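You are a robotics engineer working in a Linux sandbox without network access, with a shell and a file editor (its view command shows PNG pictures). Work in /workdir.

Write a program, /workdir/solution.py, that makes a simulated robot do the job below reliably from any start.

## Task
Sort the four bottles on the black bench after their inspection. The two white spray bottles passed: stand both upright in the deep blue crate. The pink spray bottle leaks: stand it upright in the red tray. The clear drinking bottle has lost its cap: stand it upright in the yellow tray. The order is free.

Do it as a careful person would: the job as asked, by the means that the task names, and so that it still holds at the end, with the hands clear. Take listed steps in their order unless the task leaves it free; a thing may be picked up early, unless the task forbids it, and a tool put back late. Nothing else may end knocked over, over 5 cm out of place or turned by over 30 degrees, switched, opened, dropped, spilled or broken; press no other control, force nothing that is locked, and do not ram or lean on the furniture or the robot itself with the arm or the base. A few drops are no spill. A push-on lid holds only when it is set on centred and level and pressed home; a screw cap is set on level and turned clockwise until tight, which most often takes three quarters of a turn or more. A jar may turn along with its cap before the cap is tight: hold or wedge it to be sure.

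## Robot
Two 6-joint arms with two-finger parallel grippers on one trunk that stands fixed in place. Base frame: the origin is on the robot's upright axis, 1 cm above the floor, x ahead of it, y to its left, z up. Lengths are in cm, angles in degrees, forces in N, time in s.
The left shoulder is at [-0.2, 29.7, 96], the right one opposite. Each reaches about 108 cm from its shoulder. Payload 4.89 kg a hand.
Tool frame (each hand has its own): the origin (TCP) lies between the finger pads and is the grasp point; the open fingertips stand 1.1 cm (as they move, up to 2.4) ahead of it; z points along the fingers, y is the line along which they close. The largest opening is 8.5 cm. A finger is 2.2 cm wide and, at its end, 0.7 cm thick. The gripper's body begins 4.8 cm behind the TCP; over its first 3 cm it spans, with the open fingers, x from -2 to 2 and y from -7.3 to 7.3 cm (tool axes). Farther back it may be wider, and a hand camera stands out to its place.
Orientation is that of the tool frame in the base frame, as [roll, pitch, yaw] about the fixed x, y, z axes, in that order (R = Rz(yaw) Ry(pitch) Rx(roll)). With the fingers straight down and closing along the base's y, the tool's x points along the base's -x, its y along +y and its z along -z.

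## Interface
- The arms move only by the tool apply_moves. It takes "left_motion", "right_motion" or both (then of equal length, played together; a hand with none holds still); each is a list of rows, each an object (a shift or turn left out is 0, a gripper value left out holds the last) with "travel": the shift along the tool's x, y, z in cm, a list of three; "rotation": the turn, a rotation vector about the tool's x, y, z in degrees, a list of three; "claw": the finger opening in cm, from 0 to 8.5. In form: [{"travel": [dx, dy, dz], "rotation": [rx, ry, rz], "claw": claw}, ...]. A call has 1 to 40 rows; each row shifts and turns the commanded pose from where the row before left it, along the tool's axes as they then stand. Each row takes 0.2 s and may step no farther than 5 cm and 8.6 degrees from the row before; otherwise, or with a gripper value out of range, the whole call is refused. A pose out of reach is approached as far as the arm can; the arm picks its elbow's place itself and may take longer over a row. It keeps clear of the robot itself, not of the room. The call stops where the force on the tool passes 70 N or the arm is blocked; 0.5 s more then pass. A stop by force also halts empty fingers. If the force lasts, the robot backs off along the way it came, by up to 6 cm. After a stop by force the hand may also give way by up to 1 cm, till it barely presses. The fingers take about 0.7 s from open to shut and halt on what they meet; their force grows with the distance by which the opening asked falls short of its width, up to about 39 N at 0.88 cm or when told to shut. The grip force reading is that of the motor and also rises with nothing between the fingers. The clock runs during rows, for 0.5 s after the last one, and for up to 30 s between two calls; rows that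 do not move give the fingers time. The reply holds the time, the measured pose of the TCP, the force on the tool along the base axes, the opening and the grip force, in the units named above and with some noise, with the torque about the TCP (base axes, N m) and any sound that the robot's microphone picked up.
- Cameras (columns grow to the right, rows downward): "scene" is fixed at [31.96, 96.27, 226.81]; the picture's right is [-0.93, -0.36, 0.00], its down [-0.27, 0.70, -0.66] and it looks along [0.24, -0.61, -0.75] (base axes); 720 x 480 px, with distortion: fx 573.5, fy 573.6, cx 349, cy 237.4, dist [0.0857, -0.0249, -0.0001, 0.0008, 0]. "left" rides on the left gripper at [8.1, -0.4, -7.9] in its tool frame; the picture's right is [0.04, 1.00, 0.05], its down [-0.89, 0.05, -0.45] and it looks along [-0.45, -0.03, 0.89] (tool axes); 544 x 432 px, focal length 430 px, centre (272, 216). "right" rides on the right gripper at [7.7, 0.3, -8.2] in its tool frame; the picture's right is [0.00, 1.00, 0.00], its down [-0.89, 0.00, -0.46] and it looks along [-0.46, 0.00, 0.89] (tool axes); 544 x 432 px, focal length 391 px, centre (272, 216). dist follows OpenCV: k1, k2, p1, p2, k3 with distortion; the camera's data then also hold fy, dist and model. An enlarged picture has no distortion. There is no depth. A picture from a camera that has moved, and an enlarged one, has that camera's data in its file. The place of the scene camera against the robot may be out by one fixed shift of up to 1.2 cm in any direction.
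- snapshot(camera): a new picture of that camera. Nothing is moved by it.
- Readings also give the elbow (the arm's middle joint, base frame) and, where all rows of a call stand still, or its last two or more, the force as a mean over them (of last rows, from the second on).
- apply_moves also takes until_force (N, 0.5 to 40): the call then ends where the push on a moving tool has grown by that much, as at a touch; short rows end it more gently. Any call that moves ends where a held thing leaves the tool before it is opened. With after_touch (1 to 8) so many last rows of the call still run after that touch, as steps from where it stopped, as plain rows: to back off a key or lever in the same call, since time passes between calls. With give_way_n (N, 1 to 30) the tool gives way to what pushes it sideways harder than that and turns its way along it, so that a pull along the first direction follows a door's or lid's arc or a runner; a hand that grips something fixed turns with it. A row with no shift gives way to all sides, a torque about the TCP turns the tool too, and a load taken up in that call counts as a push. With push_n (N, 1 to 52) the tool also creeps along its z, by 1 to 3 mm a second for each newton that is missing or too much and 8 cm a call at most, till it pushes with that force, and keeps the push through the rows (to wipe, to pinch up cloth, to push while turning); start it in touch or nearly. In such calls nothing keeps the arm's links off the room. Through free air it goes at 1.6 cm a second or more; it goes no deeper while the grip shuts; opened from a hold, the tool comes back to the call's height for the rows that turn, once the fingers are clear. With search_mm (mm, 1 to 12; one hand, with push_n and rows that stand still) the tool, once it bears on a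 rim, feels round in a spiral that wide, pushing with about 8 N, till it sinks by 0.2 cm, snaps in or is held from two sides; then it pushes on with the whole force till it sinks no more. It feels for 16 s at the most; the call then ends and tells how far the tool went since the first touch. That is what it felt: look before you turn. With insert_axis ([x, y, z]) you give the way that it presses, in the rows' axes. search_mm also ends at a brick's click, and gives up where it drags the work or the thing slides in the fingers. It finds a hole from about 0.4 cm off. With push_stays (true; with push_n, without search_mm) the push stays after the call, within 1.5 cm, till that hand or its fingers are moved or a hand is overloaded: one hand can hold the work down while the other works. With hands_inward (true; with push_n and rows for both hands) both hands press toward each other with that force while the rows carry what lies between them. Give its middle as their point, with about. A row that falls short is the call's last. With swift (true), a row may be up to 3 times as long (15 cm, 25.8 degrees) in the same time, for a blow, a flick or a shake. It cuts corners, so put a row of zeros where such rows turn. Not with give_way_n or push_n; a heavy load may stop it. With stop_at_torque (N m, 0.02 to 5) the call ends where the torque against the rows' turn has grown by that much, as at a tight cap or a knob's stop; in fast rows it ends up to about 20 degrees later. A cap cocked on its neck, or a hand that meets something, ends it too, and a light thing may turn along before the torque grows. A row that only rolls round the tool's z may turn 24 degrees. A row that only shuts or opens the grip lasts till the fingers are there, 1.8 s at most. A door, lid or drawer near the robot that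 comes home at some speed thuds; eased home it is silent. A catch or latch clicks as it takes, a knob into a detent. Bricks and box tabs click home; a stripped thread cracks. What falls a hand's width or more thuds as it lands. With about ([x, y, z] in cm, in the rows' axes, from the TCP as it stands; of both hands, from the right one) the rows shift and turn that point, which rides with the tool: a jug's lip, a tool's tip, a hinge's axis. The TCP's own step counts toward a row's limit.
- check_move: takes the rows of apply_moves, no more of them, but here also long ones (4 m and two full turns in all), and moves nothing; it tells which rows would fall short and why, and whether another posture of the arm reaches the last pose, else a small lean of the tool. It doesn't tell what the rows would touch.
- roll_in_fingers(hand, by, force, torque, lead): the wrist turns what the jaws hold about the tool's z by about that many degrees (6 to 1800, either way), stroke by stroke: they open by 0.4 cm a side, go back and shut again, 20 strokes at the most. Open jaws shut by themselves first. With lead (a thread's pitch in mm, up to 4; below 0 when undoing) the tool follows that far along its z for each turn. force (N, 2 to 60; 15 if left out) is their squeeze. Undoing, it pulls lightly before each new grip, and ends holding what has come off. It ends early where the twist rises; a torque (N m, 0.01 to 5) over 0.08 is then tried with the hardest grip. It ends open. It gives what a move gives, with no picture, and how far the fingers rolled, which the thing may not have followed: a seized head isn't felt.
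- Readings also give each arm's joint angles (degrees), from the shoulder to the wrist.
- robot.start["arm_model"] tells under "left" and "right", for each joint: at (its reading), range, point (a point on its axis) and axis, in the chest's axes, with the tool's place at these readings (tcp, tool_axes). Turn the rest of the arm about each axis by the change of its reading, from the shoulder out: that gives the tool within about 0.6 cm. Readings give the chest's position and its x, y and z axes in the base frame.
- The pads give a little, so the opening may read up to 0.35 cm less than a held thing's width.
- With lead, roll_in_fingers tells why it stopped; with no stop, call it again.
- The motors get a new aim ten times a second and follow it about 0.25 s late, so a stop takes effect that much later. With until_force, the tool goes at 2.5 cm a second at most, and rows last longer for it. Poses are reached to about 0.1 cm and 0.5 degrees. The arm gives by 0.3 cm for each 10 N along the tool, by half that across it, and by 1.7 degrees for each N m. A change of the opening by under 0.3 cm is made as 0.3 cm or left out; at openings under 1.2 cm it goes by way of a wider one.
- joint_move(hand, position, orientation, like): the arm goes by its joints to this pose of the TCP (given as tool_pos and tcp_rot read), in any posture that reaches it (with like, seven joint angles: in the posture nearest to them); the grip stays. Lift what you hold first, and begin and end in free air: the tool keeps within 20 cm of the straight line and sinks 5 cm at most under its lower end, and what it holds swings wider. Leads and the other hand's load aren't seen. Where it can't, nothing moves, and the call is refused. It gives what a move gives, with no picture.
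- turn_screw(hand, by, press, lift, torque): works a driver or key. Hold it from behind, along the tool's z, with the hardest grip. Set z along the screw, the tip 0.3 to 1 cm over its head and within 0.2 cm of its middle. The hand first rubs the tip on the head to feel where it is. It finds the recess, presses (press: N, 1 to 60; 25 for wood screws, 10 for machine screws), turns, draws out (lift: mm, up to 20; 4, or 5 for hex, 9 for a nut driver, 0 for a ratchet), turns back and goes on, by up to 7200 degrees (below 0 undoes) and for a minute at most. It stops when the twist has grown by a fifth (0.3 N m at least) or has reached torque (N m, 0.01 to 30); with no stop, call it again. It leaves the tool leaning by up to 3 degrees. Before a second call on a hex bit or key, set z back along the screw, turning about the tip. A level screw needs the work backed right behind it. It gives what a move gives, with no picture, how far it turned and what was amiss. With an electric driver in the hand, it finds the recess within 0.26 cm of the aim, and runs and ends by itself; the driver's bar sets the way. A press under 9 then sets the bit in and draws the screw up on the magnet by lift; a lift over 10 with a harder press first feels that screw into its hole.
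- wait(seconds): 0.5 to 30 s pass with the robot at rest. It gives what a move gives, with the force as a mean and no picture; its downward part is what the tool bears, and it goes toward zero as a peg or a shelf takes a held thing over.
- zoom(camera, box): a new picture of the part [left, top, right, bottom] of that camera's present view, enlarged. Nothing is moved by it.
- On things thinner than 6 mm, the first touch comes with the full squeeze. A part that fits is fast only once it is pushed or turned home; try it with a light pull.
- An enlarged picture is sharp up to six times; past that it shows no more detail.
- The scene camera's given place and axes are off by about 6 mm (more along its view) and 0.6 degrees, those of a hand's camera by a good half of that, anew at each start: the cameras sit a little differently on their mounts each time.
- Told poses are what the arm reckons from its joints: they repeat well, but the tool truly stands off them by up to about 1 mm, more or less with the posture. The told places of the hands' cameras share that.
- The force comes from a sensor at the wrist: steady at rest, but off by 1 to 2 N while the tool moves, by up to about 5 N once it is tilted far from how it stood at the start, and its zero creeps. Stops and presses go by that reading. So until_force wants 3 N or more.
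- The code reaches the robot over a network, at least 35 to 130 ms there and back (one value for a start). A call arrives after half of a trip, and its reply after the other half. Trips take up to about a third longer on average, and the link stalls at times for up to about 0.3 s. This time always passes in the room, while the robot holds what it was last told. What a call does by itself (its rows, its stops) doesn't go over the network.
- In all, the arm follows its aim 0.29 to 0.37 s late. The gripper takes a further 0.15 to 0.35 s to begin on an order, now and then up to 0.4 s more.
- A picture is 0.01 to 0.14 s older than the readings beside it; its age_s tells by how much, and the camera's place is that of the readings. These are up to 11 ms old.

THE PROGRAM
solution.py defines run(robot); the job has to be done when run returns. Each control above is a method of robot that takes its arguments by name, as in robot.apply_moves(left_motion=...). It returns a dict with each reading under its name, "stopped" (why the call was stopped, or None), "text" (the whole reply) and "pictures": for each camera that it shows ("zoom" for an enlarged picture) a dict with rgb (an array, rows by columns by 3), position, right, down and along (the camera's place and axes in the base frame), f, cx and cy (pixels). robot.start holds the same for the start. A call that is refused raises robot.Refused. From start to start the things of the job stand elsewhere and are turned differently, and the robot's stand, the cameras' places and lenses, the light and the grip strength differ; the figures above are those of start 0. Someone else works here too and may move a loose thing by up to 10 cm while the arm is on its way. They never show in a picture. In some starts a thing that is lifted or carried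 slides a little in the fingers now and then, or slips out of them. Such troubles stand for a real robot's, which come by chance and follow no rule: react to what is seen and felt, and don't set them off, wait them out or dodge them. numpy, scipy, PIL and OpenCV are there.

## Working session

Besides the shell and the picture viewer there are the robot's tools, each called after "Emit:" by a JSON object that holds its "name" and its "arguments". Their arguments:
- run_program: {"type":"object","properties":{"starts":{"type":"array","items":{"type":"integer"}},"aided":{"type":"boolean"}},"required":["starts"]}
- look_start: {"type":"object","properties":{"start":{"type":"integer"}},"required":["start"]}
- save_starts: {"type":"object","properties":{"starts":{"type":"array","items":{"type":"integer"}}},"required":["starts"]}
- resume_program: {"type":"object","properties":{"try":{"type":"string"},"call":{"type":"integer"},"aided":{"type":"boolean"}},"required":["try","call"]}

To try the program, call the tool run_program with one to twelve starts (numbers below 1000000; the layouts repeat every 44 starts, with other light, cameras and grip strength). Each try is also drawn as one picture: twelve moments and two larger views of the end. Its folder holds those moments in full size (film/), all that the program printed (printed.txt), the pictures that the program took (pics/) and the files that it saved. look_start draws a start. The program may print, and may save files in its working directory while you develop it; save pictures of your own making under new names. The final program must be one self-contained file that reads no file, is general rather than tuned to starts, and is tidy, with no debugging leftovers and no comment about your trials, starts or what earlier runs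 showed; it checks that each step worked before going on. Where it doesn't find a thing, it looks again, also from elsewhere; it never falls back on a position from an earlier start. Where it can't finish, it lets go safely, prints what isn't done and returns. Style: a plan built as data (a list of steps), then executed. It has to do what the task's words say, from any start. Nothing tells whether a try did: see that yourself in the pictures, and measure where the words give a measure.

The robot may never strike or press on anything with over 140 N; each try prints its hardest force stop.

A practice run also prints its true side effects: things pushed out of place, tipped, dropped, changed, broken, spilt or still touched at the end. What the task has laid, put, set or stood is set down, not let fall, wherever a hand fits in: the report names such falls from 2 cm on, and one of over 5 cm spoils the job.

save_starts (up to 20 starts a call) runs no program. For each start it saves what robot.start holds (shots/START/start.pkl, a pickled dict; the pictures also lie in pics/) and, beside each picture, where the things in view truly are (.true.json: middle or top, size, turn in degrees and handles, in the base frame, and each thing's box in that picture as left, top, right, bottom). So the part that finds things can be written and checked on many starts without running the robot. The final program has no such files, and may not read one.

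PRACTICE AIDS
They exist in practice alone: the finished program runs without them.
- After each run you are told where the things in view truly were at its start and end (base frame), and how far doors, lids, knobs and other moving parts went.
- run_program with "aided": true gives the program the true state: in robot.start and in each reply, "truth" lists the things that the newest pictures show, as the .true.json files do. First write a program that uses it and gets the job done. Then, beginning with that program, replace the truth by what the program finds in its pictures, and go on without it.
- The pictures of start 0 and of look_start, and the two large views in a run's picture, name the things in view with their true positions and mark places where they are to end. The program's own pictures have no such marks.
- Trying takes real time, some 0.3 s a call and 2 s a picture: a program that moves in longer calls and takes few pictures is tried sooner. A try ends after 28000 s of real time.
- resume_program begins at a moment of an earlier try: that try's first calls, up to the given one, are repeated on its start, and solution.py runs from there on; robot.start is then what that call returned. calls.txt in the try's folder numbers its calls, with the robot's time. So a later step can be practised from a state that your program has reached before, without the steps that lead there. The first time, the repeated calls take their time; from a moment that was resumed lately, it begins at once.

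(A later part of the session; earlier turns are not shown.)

Emit:
{"name": "run_program", "arguments": {"starts": [1,5,9,10,13,17,21,25,28,33]}}

```text
start 1: the program ran to its end; ended at 285 s after 131 calls; force stops 0; side effects: none; picture: runs/011_start1/film.png
truly, at the start (base frame, cm): spray bottle middle [64.5, -7.2, 112.2], turned 49.0 degrees; parts tray middle [48.2, 24.4, 101.5], turned -87.0 degrees; spray bottle middle [43.8, -18.0, 112.2], turned -157.0 degrees; grey tote middle [82.4, 43.7, 108.1], turned 174.0 degrees; spray bottle middle [73.7, -30.2, 112.2], turned -58.0 degrees; water bottle middle [97.4, 5.8, 109.4], turned 168.0 degrees; parts tray middle [89.8, -26.4, 101.5], turned 82.0 degrees; second spray bottle trigger middle [47.2, -16.6, 121.2], turned to -0.0 degrees (shut 0.0, open 20.0); spray bottle trigger middle [62.1, -10.0, 121.2], turned to -0.0 degrees (shut 0.0, open 20.0)
truly, at the end (base frame, cm): spray bottle middle [48.1, 24.1, 112.6], turned 105.0 degrees; parts tray middle [48.2, 24.4, 101.5], turned -87.0 degrees; spray bottle middle [88.0, 43.2, 112.6], turned -108.0 degrees; grey tote middle [82.4, 43.7, 108.1], turned 174.0 degrees; spray bottle middle [76.9, 49.0, 112.6], turned -28.0 degrees; water bottle middle [89.7, -26.6, 109.8], turned 108.0 degrees; parts tray middle [89.8, -26.4, 101.5], turned 82.0 degrees; tool holder middle [44.6, -58.1, 106.8], turned -114.0 degrees
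truly, parts that move: second spray bottle trigger turns from 0 (shut) to 20 (open) degrees: -0 at the start, -0 to -0 on the way, -0 at the end; spray bottle trigger turns from 0 (shut) to 20 (open) degrees: -0 at the start, -0 to -0 on the way, -0 at the end; third spray bottle trigger turns from 0 (shut) to 20 (open) degrees: -0 at the start, -0 to -0 on the way, -0 at the end
All four bottles stand where they belong.

start 5: the program ran to its end; ended at 245 s after 119 calls; force stops 0; side effects: none; picture: runs/011_start5/film.png
truly, at the start (base frame, cm): spray bottle middle [76.3, -3.4, 111.2], turned -122.0 degrees; parts tray middle [89.7, -33.8, 100.5], turned 82.0 degrees; spray bottle middle [64.3, -12.6, 111.2], turned 94.0 degrees; grey tote middle [75.0, 38.2, 107.2], turned 11.0 degrees; spray bottle middle [53.5, -19.1, 111.2], turned 57.0 degrees; water bottle middle [95.1, 6.7, 108.4], turned 105.0 degrees; parts tray middle [61.3, 9.9, 100.5], turned -4.0 degrees; third spray bottle trigger middle [51.5, -22.2, 120.2], turned to -0.0 degrees (shut 0.0, open 20.0); second spray bottle trigger middle [64.6, -16.2, 120.2], turned to -0.0 degrees (shut 0.0, open 20.0)
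truly, at the end (base frame, cm): spray bottle middle [89.6, -34.4, 111.6], turned -77.0 degrees; parts tray middle [89.7, -33.8, 100.5], turned 82.0 degrees; spray bottle middle [70.0, 32.0, 111.6], turned 18.0 degrees; grey tote middle [75.0, 38.2, 107.2], turned 11.0 degrees; spray bottle middle [80.1, 39.5, 111.6], turned 87.0 degrees; water bottle middle [59.3, 10.1, 108.8], turned 120.0 degrees; parts tray middle [61.3, 9.9, 100.5], turned -4.0 degrees
truly, parts that move: third spray bottle trigger turns from 0 (shut) to 20 (open) degrees: -0 at the start, -0 to -0 on the way, -0 at the end; second spray bottle trigger turns from 0 (shut) to 20 (open) degrees: -0 at the start, -0 to -0 on the way, -0 at the end; spray bottle trigger turns from 0 (shut) to 20 (open) degrees: -0 at the start, -0 to -0 on the way, -0 at the end
All four bottles stand where they belong.

start 9: the program ran to its end; ended at 261 s after 123 calls; force stops 0; side effects: water tipped; picture: runs/011_start9/film.png
truly, at the start (base frame, cm): spray bottle middle [47.0, -26.7, 111.7], turned 137.0 degrees; parts tray middle [64.5, 5.6, 101.0], turned 104.0 degrees; spray bottle middle [80.3, 8.3, 111.7], turned 125.0 degrees; grey tote middle [76.9, 35.7, 107.4], turned -4.0 degrees; spray bottle middle [53.3, -19.4, 111.7], turned -161.0 degrees; water bottle middle [97.1, -2.3, 108.9], turned -113.0 degrees; parts tray middle [72.3, -40.3, 101.0], turned 90.0 degrees; spray bottle trigger middle [49.7, -29.2, 120.7], turned to -0.0 degrees (shut 0.0, open 20.0); third spray bottle trigger middle [56.7, -18.2, 120.7], turned to -0.0 degrees (shut 0.0, open 20.0)
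truly, at the end (base frame, cm): spray bottle middle [64.2, 5.3, 112.1], turned 85.0 degrees; parts tray middle [64.5, 5.6, 101.0], turned 104.0 degrees; spray bottle middle [84.3, 35.1, 112.1], turned 75.0 degrees; grey tote middle [76.9, 35.7, 107.4], turned -4.0 degrees; spray bottle middle [69.7, 42.8, 112.1], turned -18.0 degrees; water bottle middle [90.0, 6.3, 101.4], turned -31.0 degrees; parts tray middle [72.3, -40.3, 101.0], turned 90.0 degrees; third spray bottle trigger middle [66.2, 43.9, 121.1], turned to -0.0 degrees (shut 0.0, open 20.0)
truly, parts that move: spray bottle trigger turns from 0 (shut) to 20 (open) degrees: -0 at the start, -0 to -0 on the way, -0 at the end; third spray bottle trigger turns from 0 (shut) to 20 (open) degrees: -0 at the start, -0 to -0 on the way, -0 at the end; second spray bottle trigger turns from 0 (shut) to 20 (open) degrees: -0 at the start, -0 to -0 on the way, -0 at the end
carry: the clear drinking bottle slipped out of the fingers; planning anew
Not done: the clear drinking bottle does not stand in the yellow tray.

start 10: the program ran to its end; ended at 254 s after 114 calls; force stops 0; side effects: none; picture: runs/011_start10/film.png
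truly, at the start (base frame, cm): spray bottle middle [62.7, -38.7, 111.5], turned -138.0 degrees; parts tray middle [70.6, -13.0, 100.7], turned 128.0 degrees; spray bottle middle [69.4, 10.6, 111.5], turned -163.0 degrees; grey tote middle [88.6, 58.2, 107.3], turned 152.0 degrees; spray bottle middle [50.1, -16.9, 111.5], turned 17.0 degrees; water bottle middle [95.5, 2.2, 108.6], turned 112.0 degrees; parts tray middle [49.3, 44.5, 100.7], turned 166.0 degrees; third spray bottle trigger middle [46.6, -17.9, 120.5], turned to -0.0 degrees (shut 0.0, open 20.0); second spray bottle trigger middle [72.9, 11.7, 120.5], turned to -0.0 degrees (shut 0.0, open 20.0); spray bottle trigger middle [65.4, -36.2, 120.5], turned to -0.0 degrees (shut 0.0, open 20.0); tool holder middle [46.0, -29.5, 105.6], turned -114.0 degrees
truly, at the end (base frame, cm): spray bottle middle [70.3, -13.3, 111.9], turned -43.0 degrees; parts tray middle [70.6, -13.0, 100.7], turned 128.0 degrees; spray bottle middle [79.7, 55.8, 111.9], turned -42.0 degrees; grey tote middle [88.6, 58.2, 107.3], turned 152.0 degrees; spray bottle middle [85.5, 66.3, 111.9], turned 134.0 degrees; water bottle middle [51.1, 44.4, 109.0], turned 113.0 degrees; parts tray middle [49.3, 44.5, 100.7], turned 166.0 degrees; tool holder middle [46.1, -59.7, 106.2], turned -69.0 degrees
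truly, parts that move: third spray bottle trigger turns from 0 (shut) to 20 (open) degrees: -0 at the start, -0 to -0 on the way, -0 at the end; second spray bottle trigger turns from 0 (shut) to 20 (open) degrees: -0 at the start, -0 to -0 on the way, -0 at the end; spray bottle trigger turns from 0 (shut) to 20 (open) degrees: -0 at the start, -0 to -0 on the way, -0 at the end
All four bottles stand where they belong.

start 13: the program ran to its end; ended at 280 s after 141 calls; force stops 0; side effects: none; picture: runs/011_start13/film.png
truly, at the start (base frame, cm): spray bottle middle [45.9, 36.0, 110.6], turned -67.0 degrees; parts tray middle [39.7, 54.4, 99.9], turned 58.0 degrees; spray bottle middle [81.3, 38.1, 110.6], turned 27.0 degrees; grey tote middle [43.4, 95.9, 105.9], turned 123.0 degrees; spray bottle middle [63.2, 39.0, 110.6], turned -109.0 degrees; water bottle middle [75.8, 82.0, 107.8], turned 72.0 degrees; parts tray middle [97.7, 29.9, 99.9], turned 25.0 degrees; spray bottle trigger middle [44.4, 39.3, 119.6], turned to -0.0 degrees (shut 0.0, open 20.0); third spray bottle trigger middle [64.4, 42.5, 119.6], turned to -0.0 degrees (shut 0.0, open 20.0)
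truly, at the end (base frame, cm): spray bottle middle [39.6, 54.5, 111.0], turned -120.0 degrees; parts tray middle [39.7, 54.4, 99.9], turned 58.0 degrees; spray bottle middle [38.1, 101.0, 111.0], turned 166.0 degrees; grey tote middle [43.4, 95.9, 105.9], turned 123.0 degrees; spray bottle middle [47.4, 90.0, 111.0], turned -119.0 degrees; water bottle middle [97.6, 30.1, 108.2], turned 67.0 degrees; parts tray middle [97.7, 29.9, 99.9], turned 25.0 degrees; spray bottle trigger middle [41.4, 57.7, 120.0], turned to -0.0 degrees (shut 0.0, open 20.0)
truly, parts that move: spray bottle trigger turns from 0 (shut) to 20 (open) degrees: -0 at the start, -0 to -0 on the way, -0 at the end; third spray bottle trigger turns from 0 (shut) to 20 (open) degrees: -0 at the start, -0 to -0 on the way, -0 at the end; second spray bottle trigger turns from 0 (shut) to 20 (open) degrees: -0 at the start, -0 to -0 on the way, -0 at the end
confirm: the white spray bottle with the orange collar is not where it should be; planning anew
release: stopped in row 9 (left hand): the arm was blocked (upper arm on something outside); the commanded pose is now the measured one; planning anew
carry: the clear drinking bottle slipped out of the fingers; planning anew
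All four bottles stand where they belong.

start 17: the program ran to its end; ended at 277 s after 130 calls; force stops 0; side effects: none; picture: runs/011_start17/film.png
truly, at the start (base frame, cm): spray bottle middle [54.8, -13.4, 112.5], turned -109.0 degrees; parts tray middle [95.8, -22.7, 101.7], turned -100.0 degrees; spray bottle middle [68.8, -46.1, 112.5], turned 94.0 degrees; grey tote middle [91.0, 27.6, 107.6], turned -176.0 degrees; spray bottle middle [69.7, 3.0, 112.5], turned -159.0 degrees; water bottle middle [67.6, -9.6, 109.6], turned 96.0 degrees; parts tray middle [53.1, 8.0, 101.7], turned -6.0 degrees; spray bottle trigger middle [56.0, -9.9, 121.5], turned to -0.0 degrees (shut 0.0, open 20.0); third spray bottle trigger middle [73.1, 4.3, 121.5], turned to -0.0 degrees (shut 0.0, open 20.0)
truly, at the end (base frame, cm): spray bottle middle [95.6, -22.4, 112.9], turned -107.0 degrees; parts tray middle [95.8, -22.7, 101.7], turned -100.0 degrees; spray bottle middle [78.3, 26.8, 112.9], turned 88.0 degrees; grey tote middle [91.0, 27.6, 107.6], turned -176.0 degrees; spray bottle middle [91.0, 34.3, 112.9], turned 150.0 degrees; water bottle middle [55.3, 7.6, 110.0], turned 116.0 degrees; parts tray middle [53.1, 8.0, 101.7], turned -6.0 degrees; tool holder middle [47.9, -57.3, 106.8], turned -89.0 degrees; tool holder middle [44.6, -66.9, 107.0], turned -124.0 degrees
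truly, parts that move: spray bottle trigger turns from 0 (shut) to 20 (open) degrees: -0 at the start, -0 to -0 on the way, -0 at the end; third spray bottle trigger turns from 0 (shut) to 20 (open) degrees: -0 at the start, -0 to -0 on the way, -0 at the end; second spray bottle trigger turns from 0 (shut) to 20 (open) degrees: -0 at the start, -0 to -0 on the way, -0 at the end
All four bottles stand where they belong.

start 21: the program ran to its end; ended at 272 s after 134 calls; force stops 0; side effects: none; picture: runs/011_start21/film.png
truly, at the start (base frame, cm): spray bottle middle [60.3, -16.2, 111.0], turned -166.0 degrees; parts tray middle [54.9, 2.0, 100.2], turned -6.0 degrees; spray bottle middle [62.2, -45.6, 111.0], turned 101.0 degrees; grey tote middle [53.1, 37.1, 106.2], turned 83.0 degrees; spray bottle middle [73.1, 1.3, 111.0], turned 13.0 degrees; water bottle middle [75.0, -25.1, 108.1], turned -25.0 degrees; parts tray middle [85.1, -61.3, 100.2], turned -52.0 degrees; spray bottle trigger middle [63.9, -15.4, 120.0], turned to -0.0 degrees (shut 0.0, open 20.0); tool holder middle [48.9, -52.9, 105.1], turned -67.0 degrees; third spray bottle trigger middle [69.6, 0.5, 120.0], turned to -0.0 degrees (shut 0.0, open 20.0); tool holder middle [49.5, -62.6, 105.3], turned -139.0 degrees
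truly, at the end (base frame, cm): spray bottle middle [55.2, 2.1, 111.4], turned 165.0 degrees; parts tray middle [54.9, 2.0, 100.2], turned -6.0 degrees; spray bottle middle [50.4, 26.1, 111.4], turned 151.0 degrees; grey tote middle [53.1, 37.1, 106.2], turned 83.0 degrees; spray bottle middle [54.0, 43.3, 111.4], turned 153.0 degrees; water bottle middle [86.2, -62.8, 108.5], turned -60.0 degrees; parts tray middle [85.1, -61.3, 100.2], turned -52.0 degrees; third spray bottle trigger middle [57.2, 41.6, 120.4], turned to -0.0 degrees (shut 0.0, open 20.0); second spray bottle trigger middle [53.6, 24.3, 120.4], turned to -0.0 degrees (shut 0.0, open 20.0)
truly, parts that move: spray bottle trigger turns from 0 (shut) to 20 (open) degrees: -0 at the start, -0 to -0 on the way, -0 at the end; third spray bottle trigger turns from 0 (shut) to 20 (open) degrees: -0 at the start, -0 to -0 on the way, -0 at the end; second spray bottle trigger turns from 0 (shut) to 20 (open) degrees: -0 at the start, -0 to -0 on the way, -0 at the end
carry: the clear drinking bottle slipped out of the fingers; planning anew
All four bottles stand where they belong.

start 25: the program ran to its end; ended at 250 s after 121 calls; force stops 0; side effects: none; picture: runs/011_start25/film.png
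truly, at the start (base frame, cm): spray bottle middle [62.6, -13.8, 110.8], turned -174.0 degrees; parts tray middle [78.6, -52.2, 100.0], turned -9.0 degrees; spray bottle middle [63.5, -2.0, 110.8], turned 18.0 degrees; grey tote middle [88.2, 28.4, 106.5], turned -3.0 degrees; spray bottle middle [55.0, -38.9, 110.8], turned -110.0 degrees; water bottle middle [92.5, -1.6, 107.9], turned -11.0 degrees; parts tray middle [54.4, 15.1, 100.0], turned -2.0 degrees; third spray bottle trigger middle [56.2, -35.4, 119.8], turned to -0.0 degrees (shut 0.0, open 20.0); second spray bottle trigger middle [60.0, -3.1, 119.8], turned to -0.0 degrees (shut 0.0, open 20.0); spray bottle trigger middle [66.2, -13.4, 119.8], turned to -0.0 degrees (shut 0.0, open 20.0); tool holder middle [40.4, -37.6, 104.9], turned -48.0 degrees
truly, at the end (base frame, cm): spray bottle middle [78.7, -52.2, 111.2], turned 144.0 degrees; parts tray middle [78.6, -52.2, 100.0], turned -9.0 degrees; spray bottle middle [78.2, 29.1, 111.2], turned 84.0 degrees; grey tote middle [88.2, 28.4, 106.5], turned -3.0 degrees; spray bottle middle [55.0, -38.9, 110.8], turned -110.0 degrees; water bottle middle [52.6, 15.3, 108.3], turned -43.0 degrees; parts tray middle [54.4, 15.1, 100.0], turned -2.0 degrees; third spray bottle trigger middle [56.2, -35.4, 119.8], turned to -0.0 degrees (shut 0.0, open 20.0); tool holder middle [38.9, -64.6, 105.5], turned -109.0 degrees
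truly, parts that move: third spray bottle trigger turns from 0 (shut) to 20 (open) degrees: -0 at the start, -0 to -0 on the way, -0 at the end; second spray bottle trigger turns from 0 (shut) to 20 (open) degrees: -0 at the start, -0 to -0 on the way, -0 at the end; spray bottle trigger turns from 0 (shut) to 20 (open) degrees: -0 at the start, -0 to -0 on the way, -0 at the end
lift: the clear drinking bottle slipped out of the fingers; planning anew
Not done: the white spray bottle with the teal collar does not stand in the blue crate.

start 28: the program ran to its end; ended at 283 s after 131 calls; force stops 0; side effects: none; picture: runs/011_start28/film.png
truly, at the start (base frame, cm): spray bottle middle [89.3, -19.4, 111.8], turned 19.0 degrees; parts tray middle [89.8, -37.9, 101.1], turned -9.0 degrees; spray bottle middle [66.0, -1.4, 111.8], turned 31.0 degrees; grey tote middle [80.8, 41.5, 107.3], turned 93.0 degrees; spray bottle middle [69.7, -11.9, 111.8], turned 139.0 degrees; water bottle middle [87.7, 8.0, 109.0], turned 129.0 degrees; parts tray middle [50.4, 35.2, 101.1], turned 7.0 degrees; second spray bottle trigger middle [62.9, -3.3, 120.9], turned to -0.0 degrees (shut 0.0, open 20.0); third spray bottle trigger middle [72.5, -14.3, 120.9], turned to -0.0 degrees (shut 0.0, open 20.0)
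truly, at the end (base frame, cm): spray bottle middle [89.4, -37.8, 112.2], turned 0.0 degrees; parts tray middle [89.8, -37.9, 101.1], turned -9.0 degrees; spray bottle middle [85.5, 47.5, 112.2], turned 88.0 degrees; grey tote middle [80.8, 41.5, 107.3], turned 93.0 degrees; spray bottle middle [75.2, 41.0, 112.2], turned 88.0 degrees; water bottle middle [52.6, 35.4, 109.4], turned 146.0 degrees; parts tray middle [50.4, 35.2, 101.1], turned 7.0 degrees
truly, parts that move: second spray bottle trigger turns from 0 (shut) to 20 (open) degrees: -0 at the start, -0 to -0 on the way, -0 at the end; third spray bottle trigger turns from 0 (shut) to 20 (open) degrees: -0 at the start, -0 to -0 on the way, -0 at the end; spray bottle trigger turns from 0 (shut) to 20 (open) degrees: -0 at the start, -0 to -0 on the way, -0 at the end
All four bottles stand where they belong.

start 33: the program ran to its end; ended at 251 s after 115 calls; force stops 0; side effects: none; picture: runs/011_start33/film.png
truly, at the start (base frame, cm): spray bottle middle [64.6, -54.4, 112.4], turned -13.0 degrees; parts tray middle [80.0, -31.2, 101.7], turned 59.0 degrees; spray bottle middle [74.9, -8.3, 112.4], turned -62.0 degrees; grey tote middle [91.1, 32.4, 108.0], turned -175.0 degrees; spray bottle middle [51.8, -18.5, 112.4], turned -118.0 degrees; water bottle middle [92.5, 9.3, 109.6], turned -120.0 degrees; parts tray middle [56.1, 6.4, 101.7], turned -14.0 degrees; third spray bottle trigger middle [53.5, -15.3, 121.5], turned to -0.0 degrees (shut 0.0, open 20.0); second spray bottle trigger middle [73.2, -5.1, 121.5], turned to -0.0 degrees (shut 0.0, open 20.0)
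truly, at the end (base frame, cm): spray bottle middle [78.4, -30.2, 112.8], turned 45.0 degrees; parts tray middle [80.0, -31.2, 101.7], turned 59.0 degrees; spray bottle middle [90.0, 38.5, 112.8], turned -14.0 degrees; grey tote middle [91.1, 32.4, 108.0], turned -175.0 degrees; spray bottle middle [79.3, 31.2, 112.8], turned -86.0 degrees; water bottle middle [57.9, 5.8, 110.0], turned -150.0 degrees; parts tray middle [56.1, 6.4, 101.7], turned -14.0 degrees
truly, parts that move: third spray bottle trigger turns from 0 (shut) to 20 (open) degrees: -0 at the start, -0 to -0 on the way, -0 at the end; second spray bottle trigger turns from 0 (shut) to 20 (open) degrees: -0 at the start, -0 to -0 on the way, -0 at the end; spray bottle trigger turns from 0 (shut) to 20 (open) degrees: -0 at the start, -0 to -0 on the way, -0 at the end
All four bottles stand where they belong.
```

```bash
cd /workdir && ls && ls dev && wc -l dev/p*.py && cat dev/p0_head.py dev/p1_motion.py
```

```text
dev
pics
runs
shots
solution.py
start0
aided1.py
alarms.py
build.sh
c_shape.py
c_stats.py
exp2.py
hook.py
kin.py
m0.png
m12.png
m6.png
mont.py
old_plan.py
p0_head.py
p1_motion.py
p2_vision.py
p3_plan.py
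p4_job.py
quiet.py
so.py
summ.py
t_ik.py
t_plan.py
truth.py
util.py
v.png
v2.png
vlib.py
  111 dev/p0_head.py
  292 dev/p1_motion.py
  489 dev/p2_vision.py
  244 dev/p3_plan.py
  317 dev/p4_job.py
 1453 total
"""Sort four inspected bottles into a crate and two trays.

The bench is surveyed with all three cameras and shape models are fitted to the
pictures. From that a plan is built as a list of steps and executed. Every step
checks its outcome; when the bench is not as expected, the plan is built anew.

Lengths are in cm, angles in degrees, forces in N. A tool pose is
[x, y, z, azimuth, tilt]: the fingers point along the azimuth, by the tilt below
level, and close along a level line.
"""
from dataclasses import dataclass, field, replace

import cv2
import numpy as np
from scipy.sparse import csr_matrix
from scipy.sparse.csgraph import dijkstra
from scipy.spatial import cKDTree
from scipy.spatial.transform import Rotation

PINK = "pink spray bottle"
WHITE_ORANGE = "white spray bottle with the orange collar"
WHITE_TEAL = "white spray bottle with the teal collar"
CLEAR = "clear drinking bottle"
CRATE, RED_TRAY, YELLOW_TRAY = "blue crate", "red tray", "yellow tray"

GOALS = {WHITE_ORANGE: CRATE, WHITE_TEAL: CRATE, PINK: RED_TRAY, CLEAR: YELLOW_TRAY}
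CONTAINERS = (CRATE, RED_TRAY, YELLOW_TRAY)
HANDS = ("left", "right")

# Nominal length, width and height; the fit to the pictures scales them.
SIZES = {PINK: (10.5, 5.8, 27.0), WHITE_ORANGE: (10.5, 5.8, 27.0), WHITE_TEAL: (10.5, 5.8, 27.0),
         CLEAR: (6.4, 6.4, 21.3), CRATE: (40.0, 30.0, 18.0),
         RED_TRAY: (20.0, 15.0, 5.5), YELLOW_TRAY: (20.0, 15.0, 5.5)}
CONTAINER_FLOOR = 0.4
UP = np.array([0.0, 0.0, 1.0])


class Setback(Exception):
    """A step did not work out, or the bench is not as the plan assumed."""


def other_hand(hand):
    return HANDS[1 - HANDS.index(hand)]


def wrap(angle):
    return (angle + 180.0) % 360.0 - 180.0


def heading(angle):
    """Level unit vectors for compass angles."""
    angle = np.radians(angle)
    return np.stack([np.cos(angle), np.sin(angle), np.zeros_like(angle)], -1)


def bearing(vector):
    return np.degrees(np.arctan2(vector[..., 1], vector[..., 0]))


def dot(a, b):
    return np.sum(a * b, -1)


def norm(a):
    return np.linalg.norm(a, axis=-1)


def upright(yaw):
    """The axes of a thing that stands, turned by yaw."""
    return np.column_stack([heading(yaw), heading(yaw + 90.0), UP])


@dataclass
class Thing:
    """A bottle or container: the middle of its foot and its axes (x toward a nozzle)."""
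    name: str
    foot: np.ndarray
    axes: np.ndarray
    scale: np.ndarray = field(default_factory=lambda: np.ones(3))

    @property
    def yaw(self):
        return float(bearing(self.axes[:, 0]))

    @property
    def lean(self):
        return float(np.degrees(np.arccos(np.clip(self.axes[2, 2], -1, 1))))

    @property
    def size(self):
        return self.scale * SIZES[self.name]

    def lowest(self):
        """The height of its lowest point over the middle of its foot."""
        return -norm(self.axes[2, :2] * self.size[:2]) / 2

    def to_base(self, points):
        return (np.asarray(points) * self.scale) @ self.axes.T + self.foot

    def to_own(self, points):
        return (np.asarray(points) - self.foot) @ self.axes


def container_at(things, foot, margin=0.0):
    """The name of the container that this point lies in by the margin, or None."""
    for name in CONTAINERS:
        if name in things and np.all(np.abs(things[name].to_own(foot)[:2]) < things[name].size[:2] / 2 - margin):
            return name
    return None


# ---------------------------------------------------------------- arms and paths

JOINT_LOW = np.array([-100.0, -42.0, 14.0, -55.0, 22.0, -165.0])
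JOINT_HIGH = np.array([100.0, 85.0, 150.0, 235.0, 158.0, 165.0])
WRIST_RADIUS_MIN = 20.0
POSE_METRIC = np.array([1.0, 1.0, 1.0, 0.35, 0.35])


def tool_axes(poses):
    """The tool's x, y and z axes at these poses."""
    tilt = np.radians(poses[..., 4:5])
    z = heading(poses[..., 3]) * np.cos(tilt) - UP * np.sin(tilt)
    y = heading(poses[..., 3] + 90.0)
    return np.cross(y, z), y, z


def tool_frame(pose):
    return np.column_stack(tool_axes(pose))


def backed(pose, distance):
    """The pose drawn back along the fingers."""
    return shifted(pose, -distance * tool_axes(pose)[2])


def shifted(pose, shift):
    result = np.array(pose, float)
    result[..., :3] += shift
    return result


def line(start, end, spacing=2.0):
    count = int(np.ceil(norm((end - start) * POSE_METRIC) / spacing))
    return np.linspace(start, end, max(count, 1) + 1)


def hand_spheres(gap):
    """Spheres (x, y, z, radius) in the tool frame that cover wrist, gripper and camera."""
    body = [(0, 0, z, 4.3) for z in (-27, -23, -19, -15, -11.5)]
    body += [(0, 0, -8, 3.4), (8, 0, -8.3, 2.5), (5.3, 0, -11, 1.6), (-5, 0, -8.5, 2.3)]
    finger = [(0.35, 1.0, 1.1), (0.45, -1.0, 1.2), (1.6, -3.2, 1.8), (1.9, -5.8, 2.1)]
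    return np.array(body + [(0, side * (gap / 2 + out), z, radius)
                            for side in (-1, 1) for out, z, radius in finger], float)


def finger_corners(gap, side):
    """The corners, in the tool frame, of a body that encloses one finger."""
    tip = np.interp(gap, (0, 3, 6, 8.5), (2.4, 2.3, 1.85, 1.1))
    sections = ((0.3, 1.45, 1.0), (-3.5, 1.55, 2.4), (-6.5, 2.2, 4.5))
    return np.array([(x, side * (gap / 2 + y), tip + z)
                     for z, half, thick in sections for x in (-half, half) for y in (-0.4, thick)])


def bottle_spheres(bottle):
    """Spheres in the base frame that cover a bottle."""
    if bottle.name == CLEAR:
        spheres = [(0, 0, z, 3.5) for z in (2.2, 5.5, 9, 12.5)] + [(0, 0, 17, 2.3)]
    else:
        spheres = [(x, 0, z, 3.2) for x in (-2.5, 2.5) for z in (2, 5.5, 9.5)]
        spheres += [(0, 0, 14, 3.4), (0, 0, 19, 2.0), (4, 0, 22, 2.0), (4, 0, 25.5, 2.0), (-2.5, 0, 24.5, 2.3)]
    spheres = np.array(spheres, float)
    return np.column_stack([bottle.to_base(spheres[:, :3]), spheres[:, 3]])


def in_tool(spheres, pose):
    return np.column_stack([(spheres[:, :3] - pose[:3]) @ tool_frame(pose), spheres[:, 3]])


def block(middle, yaw, half, rounding=0.0):
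    """An upright box with rounded edges, as a row of an obstacle table."""
    return [*middle, *heading(yaw)[:2], *(np.asarray(half) - rounding), rounding]


def thing_blocks(thing):
    """The boxes that cover a bottle or the walls of a container."""
    length, width, height = thing.size
    if thing.name in CONTAINERS:
        wall = 1.4 if thing.name == CRATE else 0.2
        parts = [((s * (length / 2 - wall), 0, height / 2), (wall, width / 2, height / 2), 0) for s in (-1, 1)]
        parts += [((0, s * (width / 2 - wall), height / 2), (length / 2, wall, height / 2), 0) for s in (-1, 1)]
        return [block(thing.foot + thing.axes @ middle, thing.yaw, half) for middle, half, _ in parts]
    if thing.name == CLEAR:
        parts = [((0, 0, 7), (3.2, 3.2, 10), 3.2), ((0, 0, 18), (1.7, 1.7, 4), 1.7)]
    else:
        parts = [((0, 0, 5.5), (5.3, 2.9, 8), 2.3), ((0, 0, 14), (3.2, 2.3, 3), 2.0),
                 ((0, 0, 20), (1.7, 1.7, 4.5), 1.7), ((0.85, 0, 24.7), (5, 1.3, 2.3), 0.5),
                 ((4.1, 0, 22), (0.7, 0.7, 2.4), 0.3)]
    return [block(thing.to_base(middle), thing.yaw, half * thing.scale, rounding)
            for middle, half, rounding in parts]


def block_distance(points, blocks):
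    """The distance of each point to the nearest of the boxes."""
    points, blocks = np.asarray(points, np.float32), np.asarray(blocks, np.float32)
    dx, dy, dz = (points[..., k, None] - blocks[:, k] for k in range(3))
    u = np.maximum(np.abs(dx * blocks[:, 3] + dy * blocks[:, 4]) - blocks[:, 5], 0)
    v = np.maximum(np.abs(dy * blocks[:, 3] - dx * blocks[:, 4]) - blocks[:, 6], 0)
    w = np.maximum(np.abs(dz) - blocks[:, 7], 0)
    return (np.sqrt(u * u + v * v + w * w) - blocks[:, 8]).min(-1)


def sphere_gap(first, second):
    """The least gap between two sets of spheres, for each pose."""
    a, b = first[..., :3], second[..., :3]
    square = dot(a, a)[..., :, None] + dot(b, b)[..., None, :] - 2 * a @ np.swapaxes(b, -1, -2)
    return (np.sqrt(np.maximum(square, 0)) - first[..., :, None, 3] - second[..., None, :, 3]).min((-1, -2))


# The robot's mast, head and mounting plate, and the limit of the free floor on its right.
FIXED_BLOCKS = [block((-6, 0, 115), 0, (5, 5, 40), 5), block((0, 0, 157), 0, (13, 13, 15), 3),
                block((3, 0, 78), 0, (15, 56, 8)), block((0, -140, 120), 0, (45, 50, 120))]


class Arm:
    """Closed-form kinematics of one arm in its elbow-up posture."""

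    def __init__(self, hand, start):
        model = start["arm_model"][hand]
        points, axes = np.array(model["point"]), np.array(model["axis"])
        self.side = 1.0 if hand == "left" else -1.0
        self.base = np.array(start["chest position"]) + points[0]
        self.shoulder_offset = norm(points[1] - points[0])
        self.upper = norm(np.cross(points[3] - points[1], axes[1]))
        self.fore = norm(np.cross(points[4] - points[3], axes[1]))
        self.offset = abs((points[5] - points[0]) @ axes[1])
        self.wrist = abs((points[6] - points[5]) @ axes[5])
        self.tool = abs((np.array(model["tcp"]) - points[5]) @ axes[6])

    def around(self, outward, radius, height, tilt, turn=0.0):
        """A pose by its angle (away from the other arm) and distance from this arm's base."""
        azimuth = self.side * outward
        x, y, _ = self.base + radius * heading(azimuth)
        return np.array([x, y, self.base[2] + height, azimuth + self.side * turn, tilt])

    def facing(self, poses):
        """The same poses, with the azimuth counted from the side that faces away from the base."""
        poses = np.array(poses, float)
        radial = bearing(poses[..., :3] - self.base)
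        poses[..., 3] = radial + wrap(poses[..., 3] - radial)
        return poses

    def solve(self, poses, tool_spheres):
        """For each pose: joint angles, their slack to the limits, and spheres on links and tool."""
        x, y, z = tool_axes(poses)
        hub = poses[:, :3] - self.tool * z - self.base
        radius = norm(hub[:, :2])
        swing = bearing(hub) + self.side * np.degrees(np.arcsin(self.offset / np.maximum(radius, self.offset)))
        ahead, inward = heading(swing), heading(swing - self.side * 90.0)
        link = self.side * np.cross(inward, z)
        link /= np.maximum(norm(link), 1e-9)[:, None]
        wrist = hub - self.wrist * link - self.offset * inward
        bend = np.arccos(np.clip((dot(wrist, wrist) - self.upper ** 2 - self.fore ** 2)
                                 / (2 * self.upper * self.fore), -1, 1))
        lean = (np.arctan2(dot(wrist, ahead), wrist[:, 2])
                - np.arctan2(self.fore * np.sin(bend), self.upper + self.fore * np.cos(bend)))
        pitch = np.degrees(lean + bend - np.arctan2(-link[:, 2], dot(link, ahead)))
        roll = np.arctan2(self.side * dot(x, np.cross(z, link)), -dot(x, link))
        joints = np.column_stack([wrap(-self.side * swing), np.degrees(lean), np.degrees(bend),
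                                  wrap(pitch - 100.0) + 100.0,
                                  np.degrees(np.arccos(np.clip(dot(z, inward), -1, 1))), np.degrees(roll)])
        slack = np.minimum(joints - JOINT_LOW, JOINT_HIGH - joints).min(1)
        slack = np.minimum(slack, 3 * (radius - WRIST_RADIUS_MIN))

        elbow = self.upper * (ahead * np.sin(lean)[:, None] + UP * np.cos(lean)[:, None])
        links = [(elbow * part + self.shoulder_offset * inward, size)
                 for part, size in ((0, 7), (0.2, 6.5), (0.4, 5.5), (0.6, 5.5), (0.8, 6.5), (1, 7.5))]
        links += [(0 * elbow, 7.5), (elbow + 7 * inward, 6.5), (elbow, 6.5)]
        links += [(elbow + (wrist - elbow) * part, 4.8) for part in np.linspace(0.15, 0.9, 7)]
        links += [(wrist + step * inward, 4.4) for step in (-2, 2.5, 7.5)]
        links += [(wrist + self.offset * inward + step * link, 4.4) for step in (-2.5, 1.5, 5.5)]
        arm = np.stack([np.column_stack([centre + self.base, np.full(len(poses), size)])
                        for centre, size in links], 1)
        tool = np.empty((len(poses), len(tool_spheres), 4))
        tool[..., :3] = poses[:, None, :3] + tool_spheres[:, :3] @ np.stack([x, y, z], 1)
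        tool[..., 3] = tool_spheres[:, 3]
        return joints, slack, arm, tool

    def spheres(self, pose, tool_spheres):
        _, _, arm, tool = self.solve(pose[None], tool_spheres)
        return np.vstack([arm[0], tool[0]])


@dataclass
class Space:
    """What one arm, with what its hand holds, has to keep clear of."""
    arm: Arm
    blocks: list
    other_arm: np.ndarray
    tool_spheres: np.ndarray

    def clearance(self, poses):
        """The room to spare at each pose; below zero where it collides or is out of reach."""
        poses = np.asarray(poses)
        _, slack, arm, tool = self.arm.solve(poses.reshape(-1, 5), self.tool_spheres)
        room = np.where(slack < 0, -1.0, 1.5 + slack / 3)
        good = slack >= 0
        if good.any():
            arm, tool = arm[good], tool[good]
            spheres = np.concatenate([arm[:, 2:6], arm[:, 7:], tool], 1)
            room[good] = np.min([room[good],
                                 (block_distance(spheres[..., :3], self.blocks) - spheres[..., 3]).min(1),
                                 sphere_gap(spheres, self.other_arm) - 4.0,
                                 sphere_gap(tool[:, 3:], arm[:, :15])], 0)
        return room.reshape(poses.shape[:-1])

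    def path(self, start, goal, wanted=5.0):
        """Waypoints from start to goal that keep the wanted room where they can, or None."""
        ends = self.clearance(np.array([start, goal]))
        least = min(1.0, ends.min() - 0.2)

        def strain(room):
            return 1.0 + 12.0 * np.clip(1.0 - room / wanted, 0, None) ** 2

        def cost(a, b):
            room = self.clearance(line(a, b))
            if room.min() < least:
                return np.inf
            return 2.0 + norm((b - a) * POSE_METRIC) * strain(room).mean()

        if ends[1] < 0:
            return None
        if cost(start, goal) < 3.0 + 1.1 * norm((goal - start) * POSE_METRIC):
            return [start, goal]
        for count, spread in ((900, 1.0), (4000, 1.8)):
            nodes = self._samples(start, goal, count, spread)
            room = self.clearance(nodes)
            keep = np.r_[True, True, room[2:] > max(least, 0.5)]
            route = self._search(nodes[keep], strain(room[keep]), cost)
            if route is not None:
                return self._straightened(route, cost)
        return None

    def _samples(self, start, goal, count, spread):
        random = np.random.default_rng(count)
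        above = [shifted(end, UP * rise) for end in (start, goal) for rise in range(3, 34, 3)]
        nodes = start + random.uniform(-0.1, 1.1, (count, 1)) * (goal - start)
        nodes[:, :2] += random.normal(0, 11 * spread, (count, 2))
        nodes[:, 2] += random.uniform(-4, 30, count)
        nodes[:, 3] += random.uniform(0, 1, count) ** 2 * (bearing(nodes[:, :3] - self.arm.base) - nodes[:, 3])
        nodes[:, 3] += random.normal(0, 12 * spread, count)
        return np.vstack([start, goal, above, nodes])

    @staticmethod
    def _search(nodes, strain, cost):
        """The cheapest route from node 0 to node 1; an edge is checked only once it is needed."""
        count = len(nodes)
        scaled = nodes * POSE_METRIC
        near = cKDTree(scaled).query(scaled, min(16, count))[1]
        pairs = np.column_stack([np.repeat(np.arange(count), near.shape[1]), near.ravel()])
        first, second = np.unique(np.sort(pairs[pairs[:, 0] != pairs[:, 1]]), axis=0).T
        weights = 2.0 + norm(scaled[first] - scaled[second]) * (strain[first] + strain[second]) * 0.55
        unchecked = {pair: k for k, pair in enumerate(zip(first, second))}
        for _ in range(400):
            graph = csr_matrix((weights, (first, second)), (count, count))
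            total, before = dijkstra(graph, directed=False, indices=1, return_predecessors=True)
            if not np.isfinite(total[0]):
                return None
            route = [0]
            while route[-1] != 1:
                route.append(before[route[-1]])
            fresh = [pair for pair in map(tuple, np.sort(np.column_stack([route[:-1], route[1:]])))
                     if pair in unchecked]
            if not fresh:
                return nodes[route]
            for pair in fresh:
                weights[unchecked.pop(pair)] = cost(*nodes[list(pair)])
        return None

    @staticmethod
    def _straightened(route, cost):
        best = [(0.0, [route[0]])]
        for pose in route[1:]:
            best.append(min(((total + cost(way[-1], pose), way + [pose]) for total, way in best),
                            key=lambda option: option[0]))
        return best[-1][1]


def motion_rows(position, frame, waypoints, stride):
    """Rows for apply_moves that lead from the measured pose through the waypoints, eased at corners."""
    rows = []
    for start, end in zip(waypoints[:-1], waypoints[1:]):
        length = max(norm((end - start)[:3]), norm((end - start)[3:]) / 1.7)
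        steps = np.convolve(np.ones(max(int(np.ceil(length / stride)), 1)), np.ones(3))
        for part in np.cumsum(steps) / steps.sum():
            pose = start + part * (end - start)
            turn = Rotation.from_matrix(frame.T @ tool_frame(pose)).as_rotvec(degrees=True)
            turn *= min(1.0, 8.5 / max(norm(turn), 1e-9))
            rows.append({"travel": (frame.T @ (pose[:3] - position)).tolist(), "rotation": turn.tolist()})
            position, frame = pose[:3], frame @ Rotation.from_rotvec(turn, degrees=True).as_matrix()
    return rows
```

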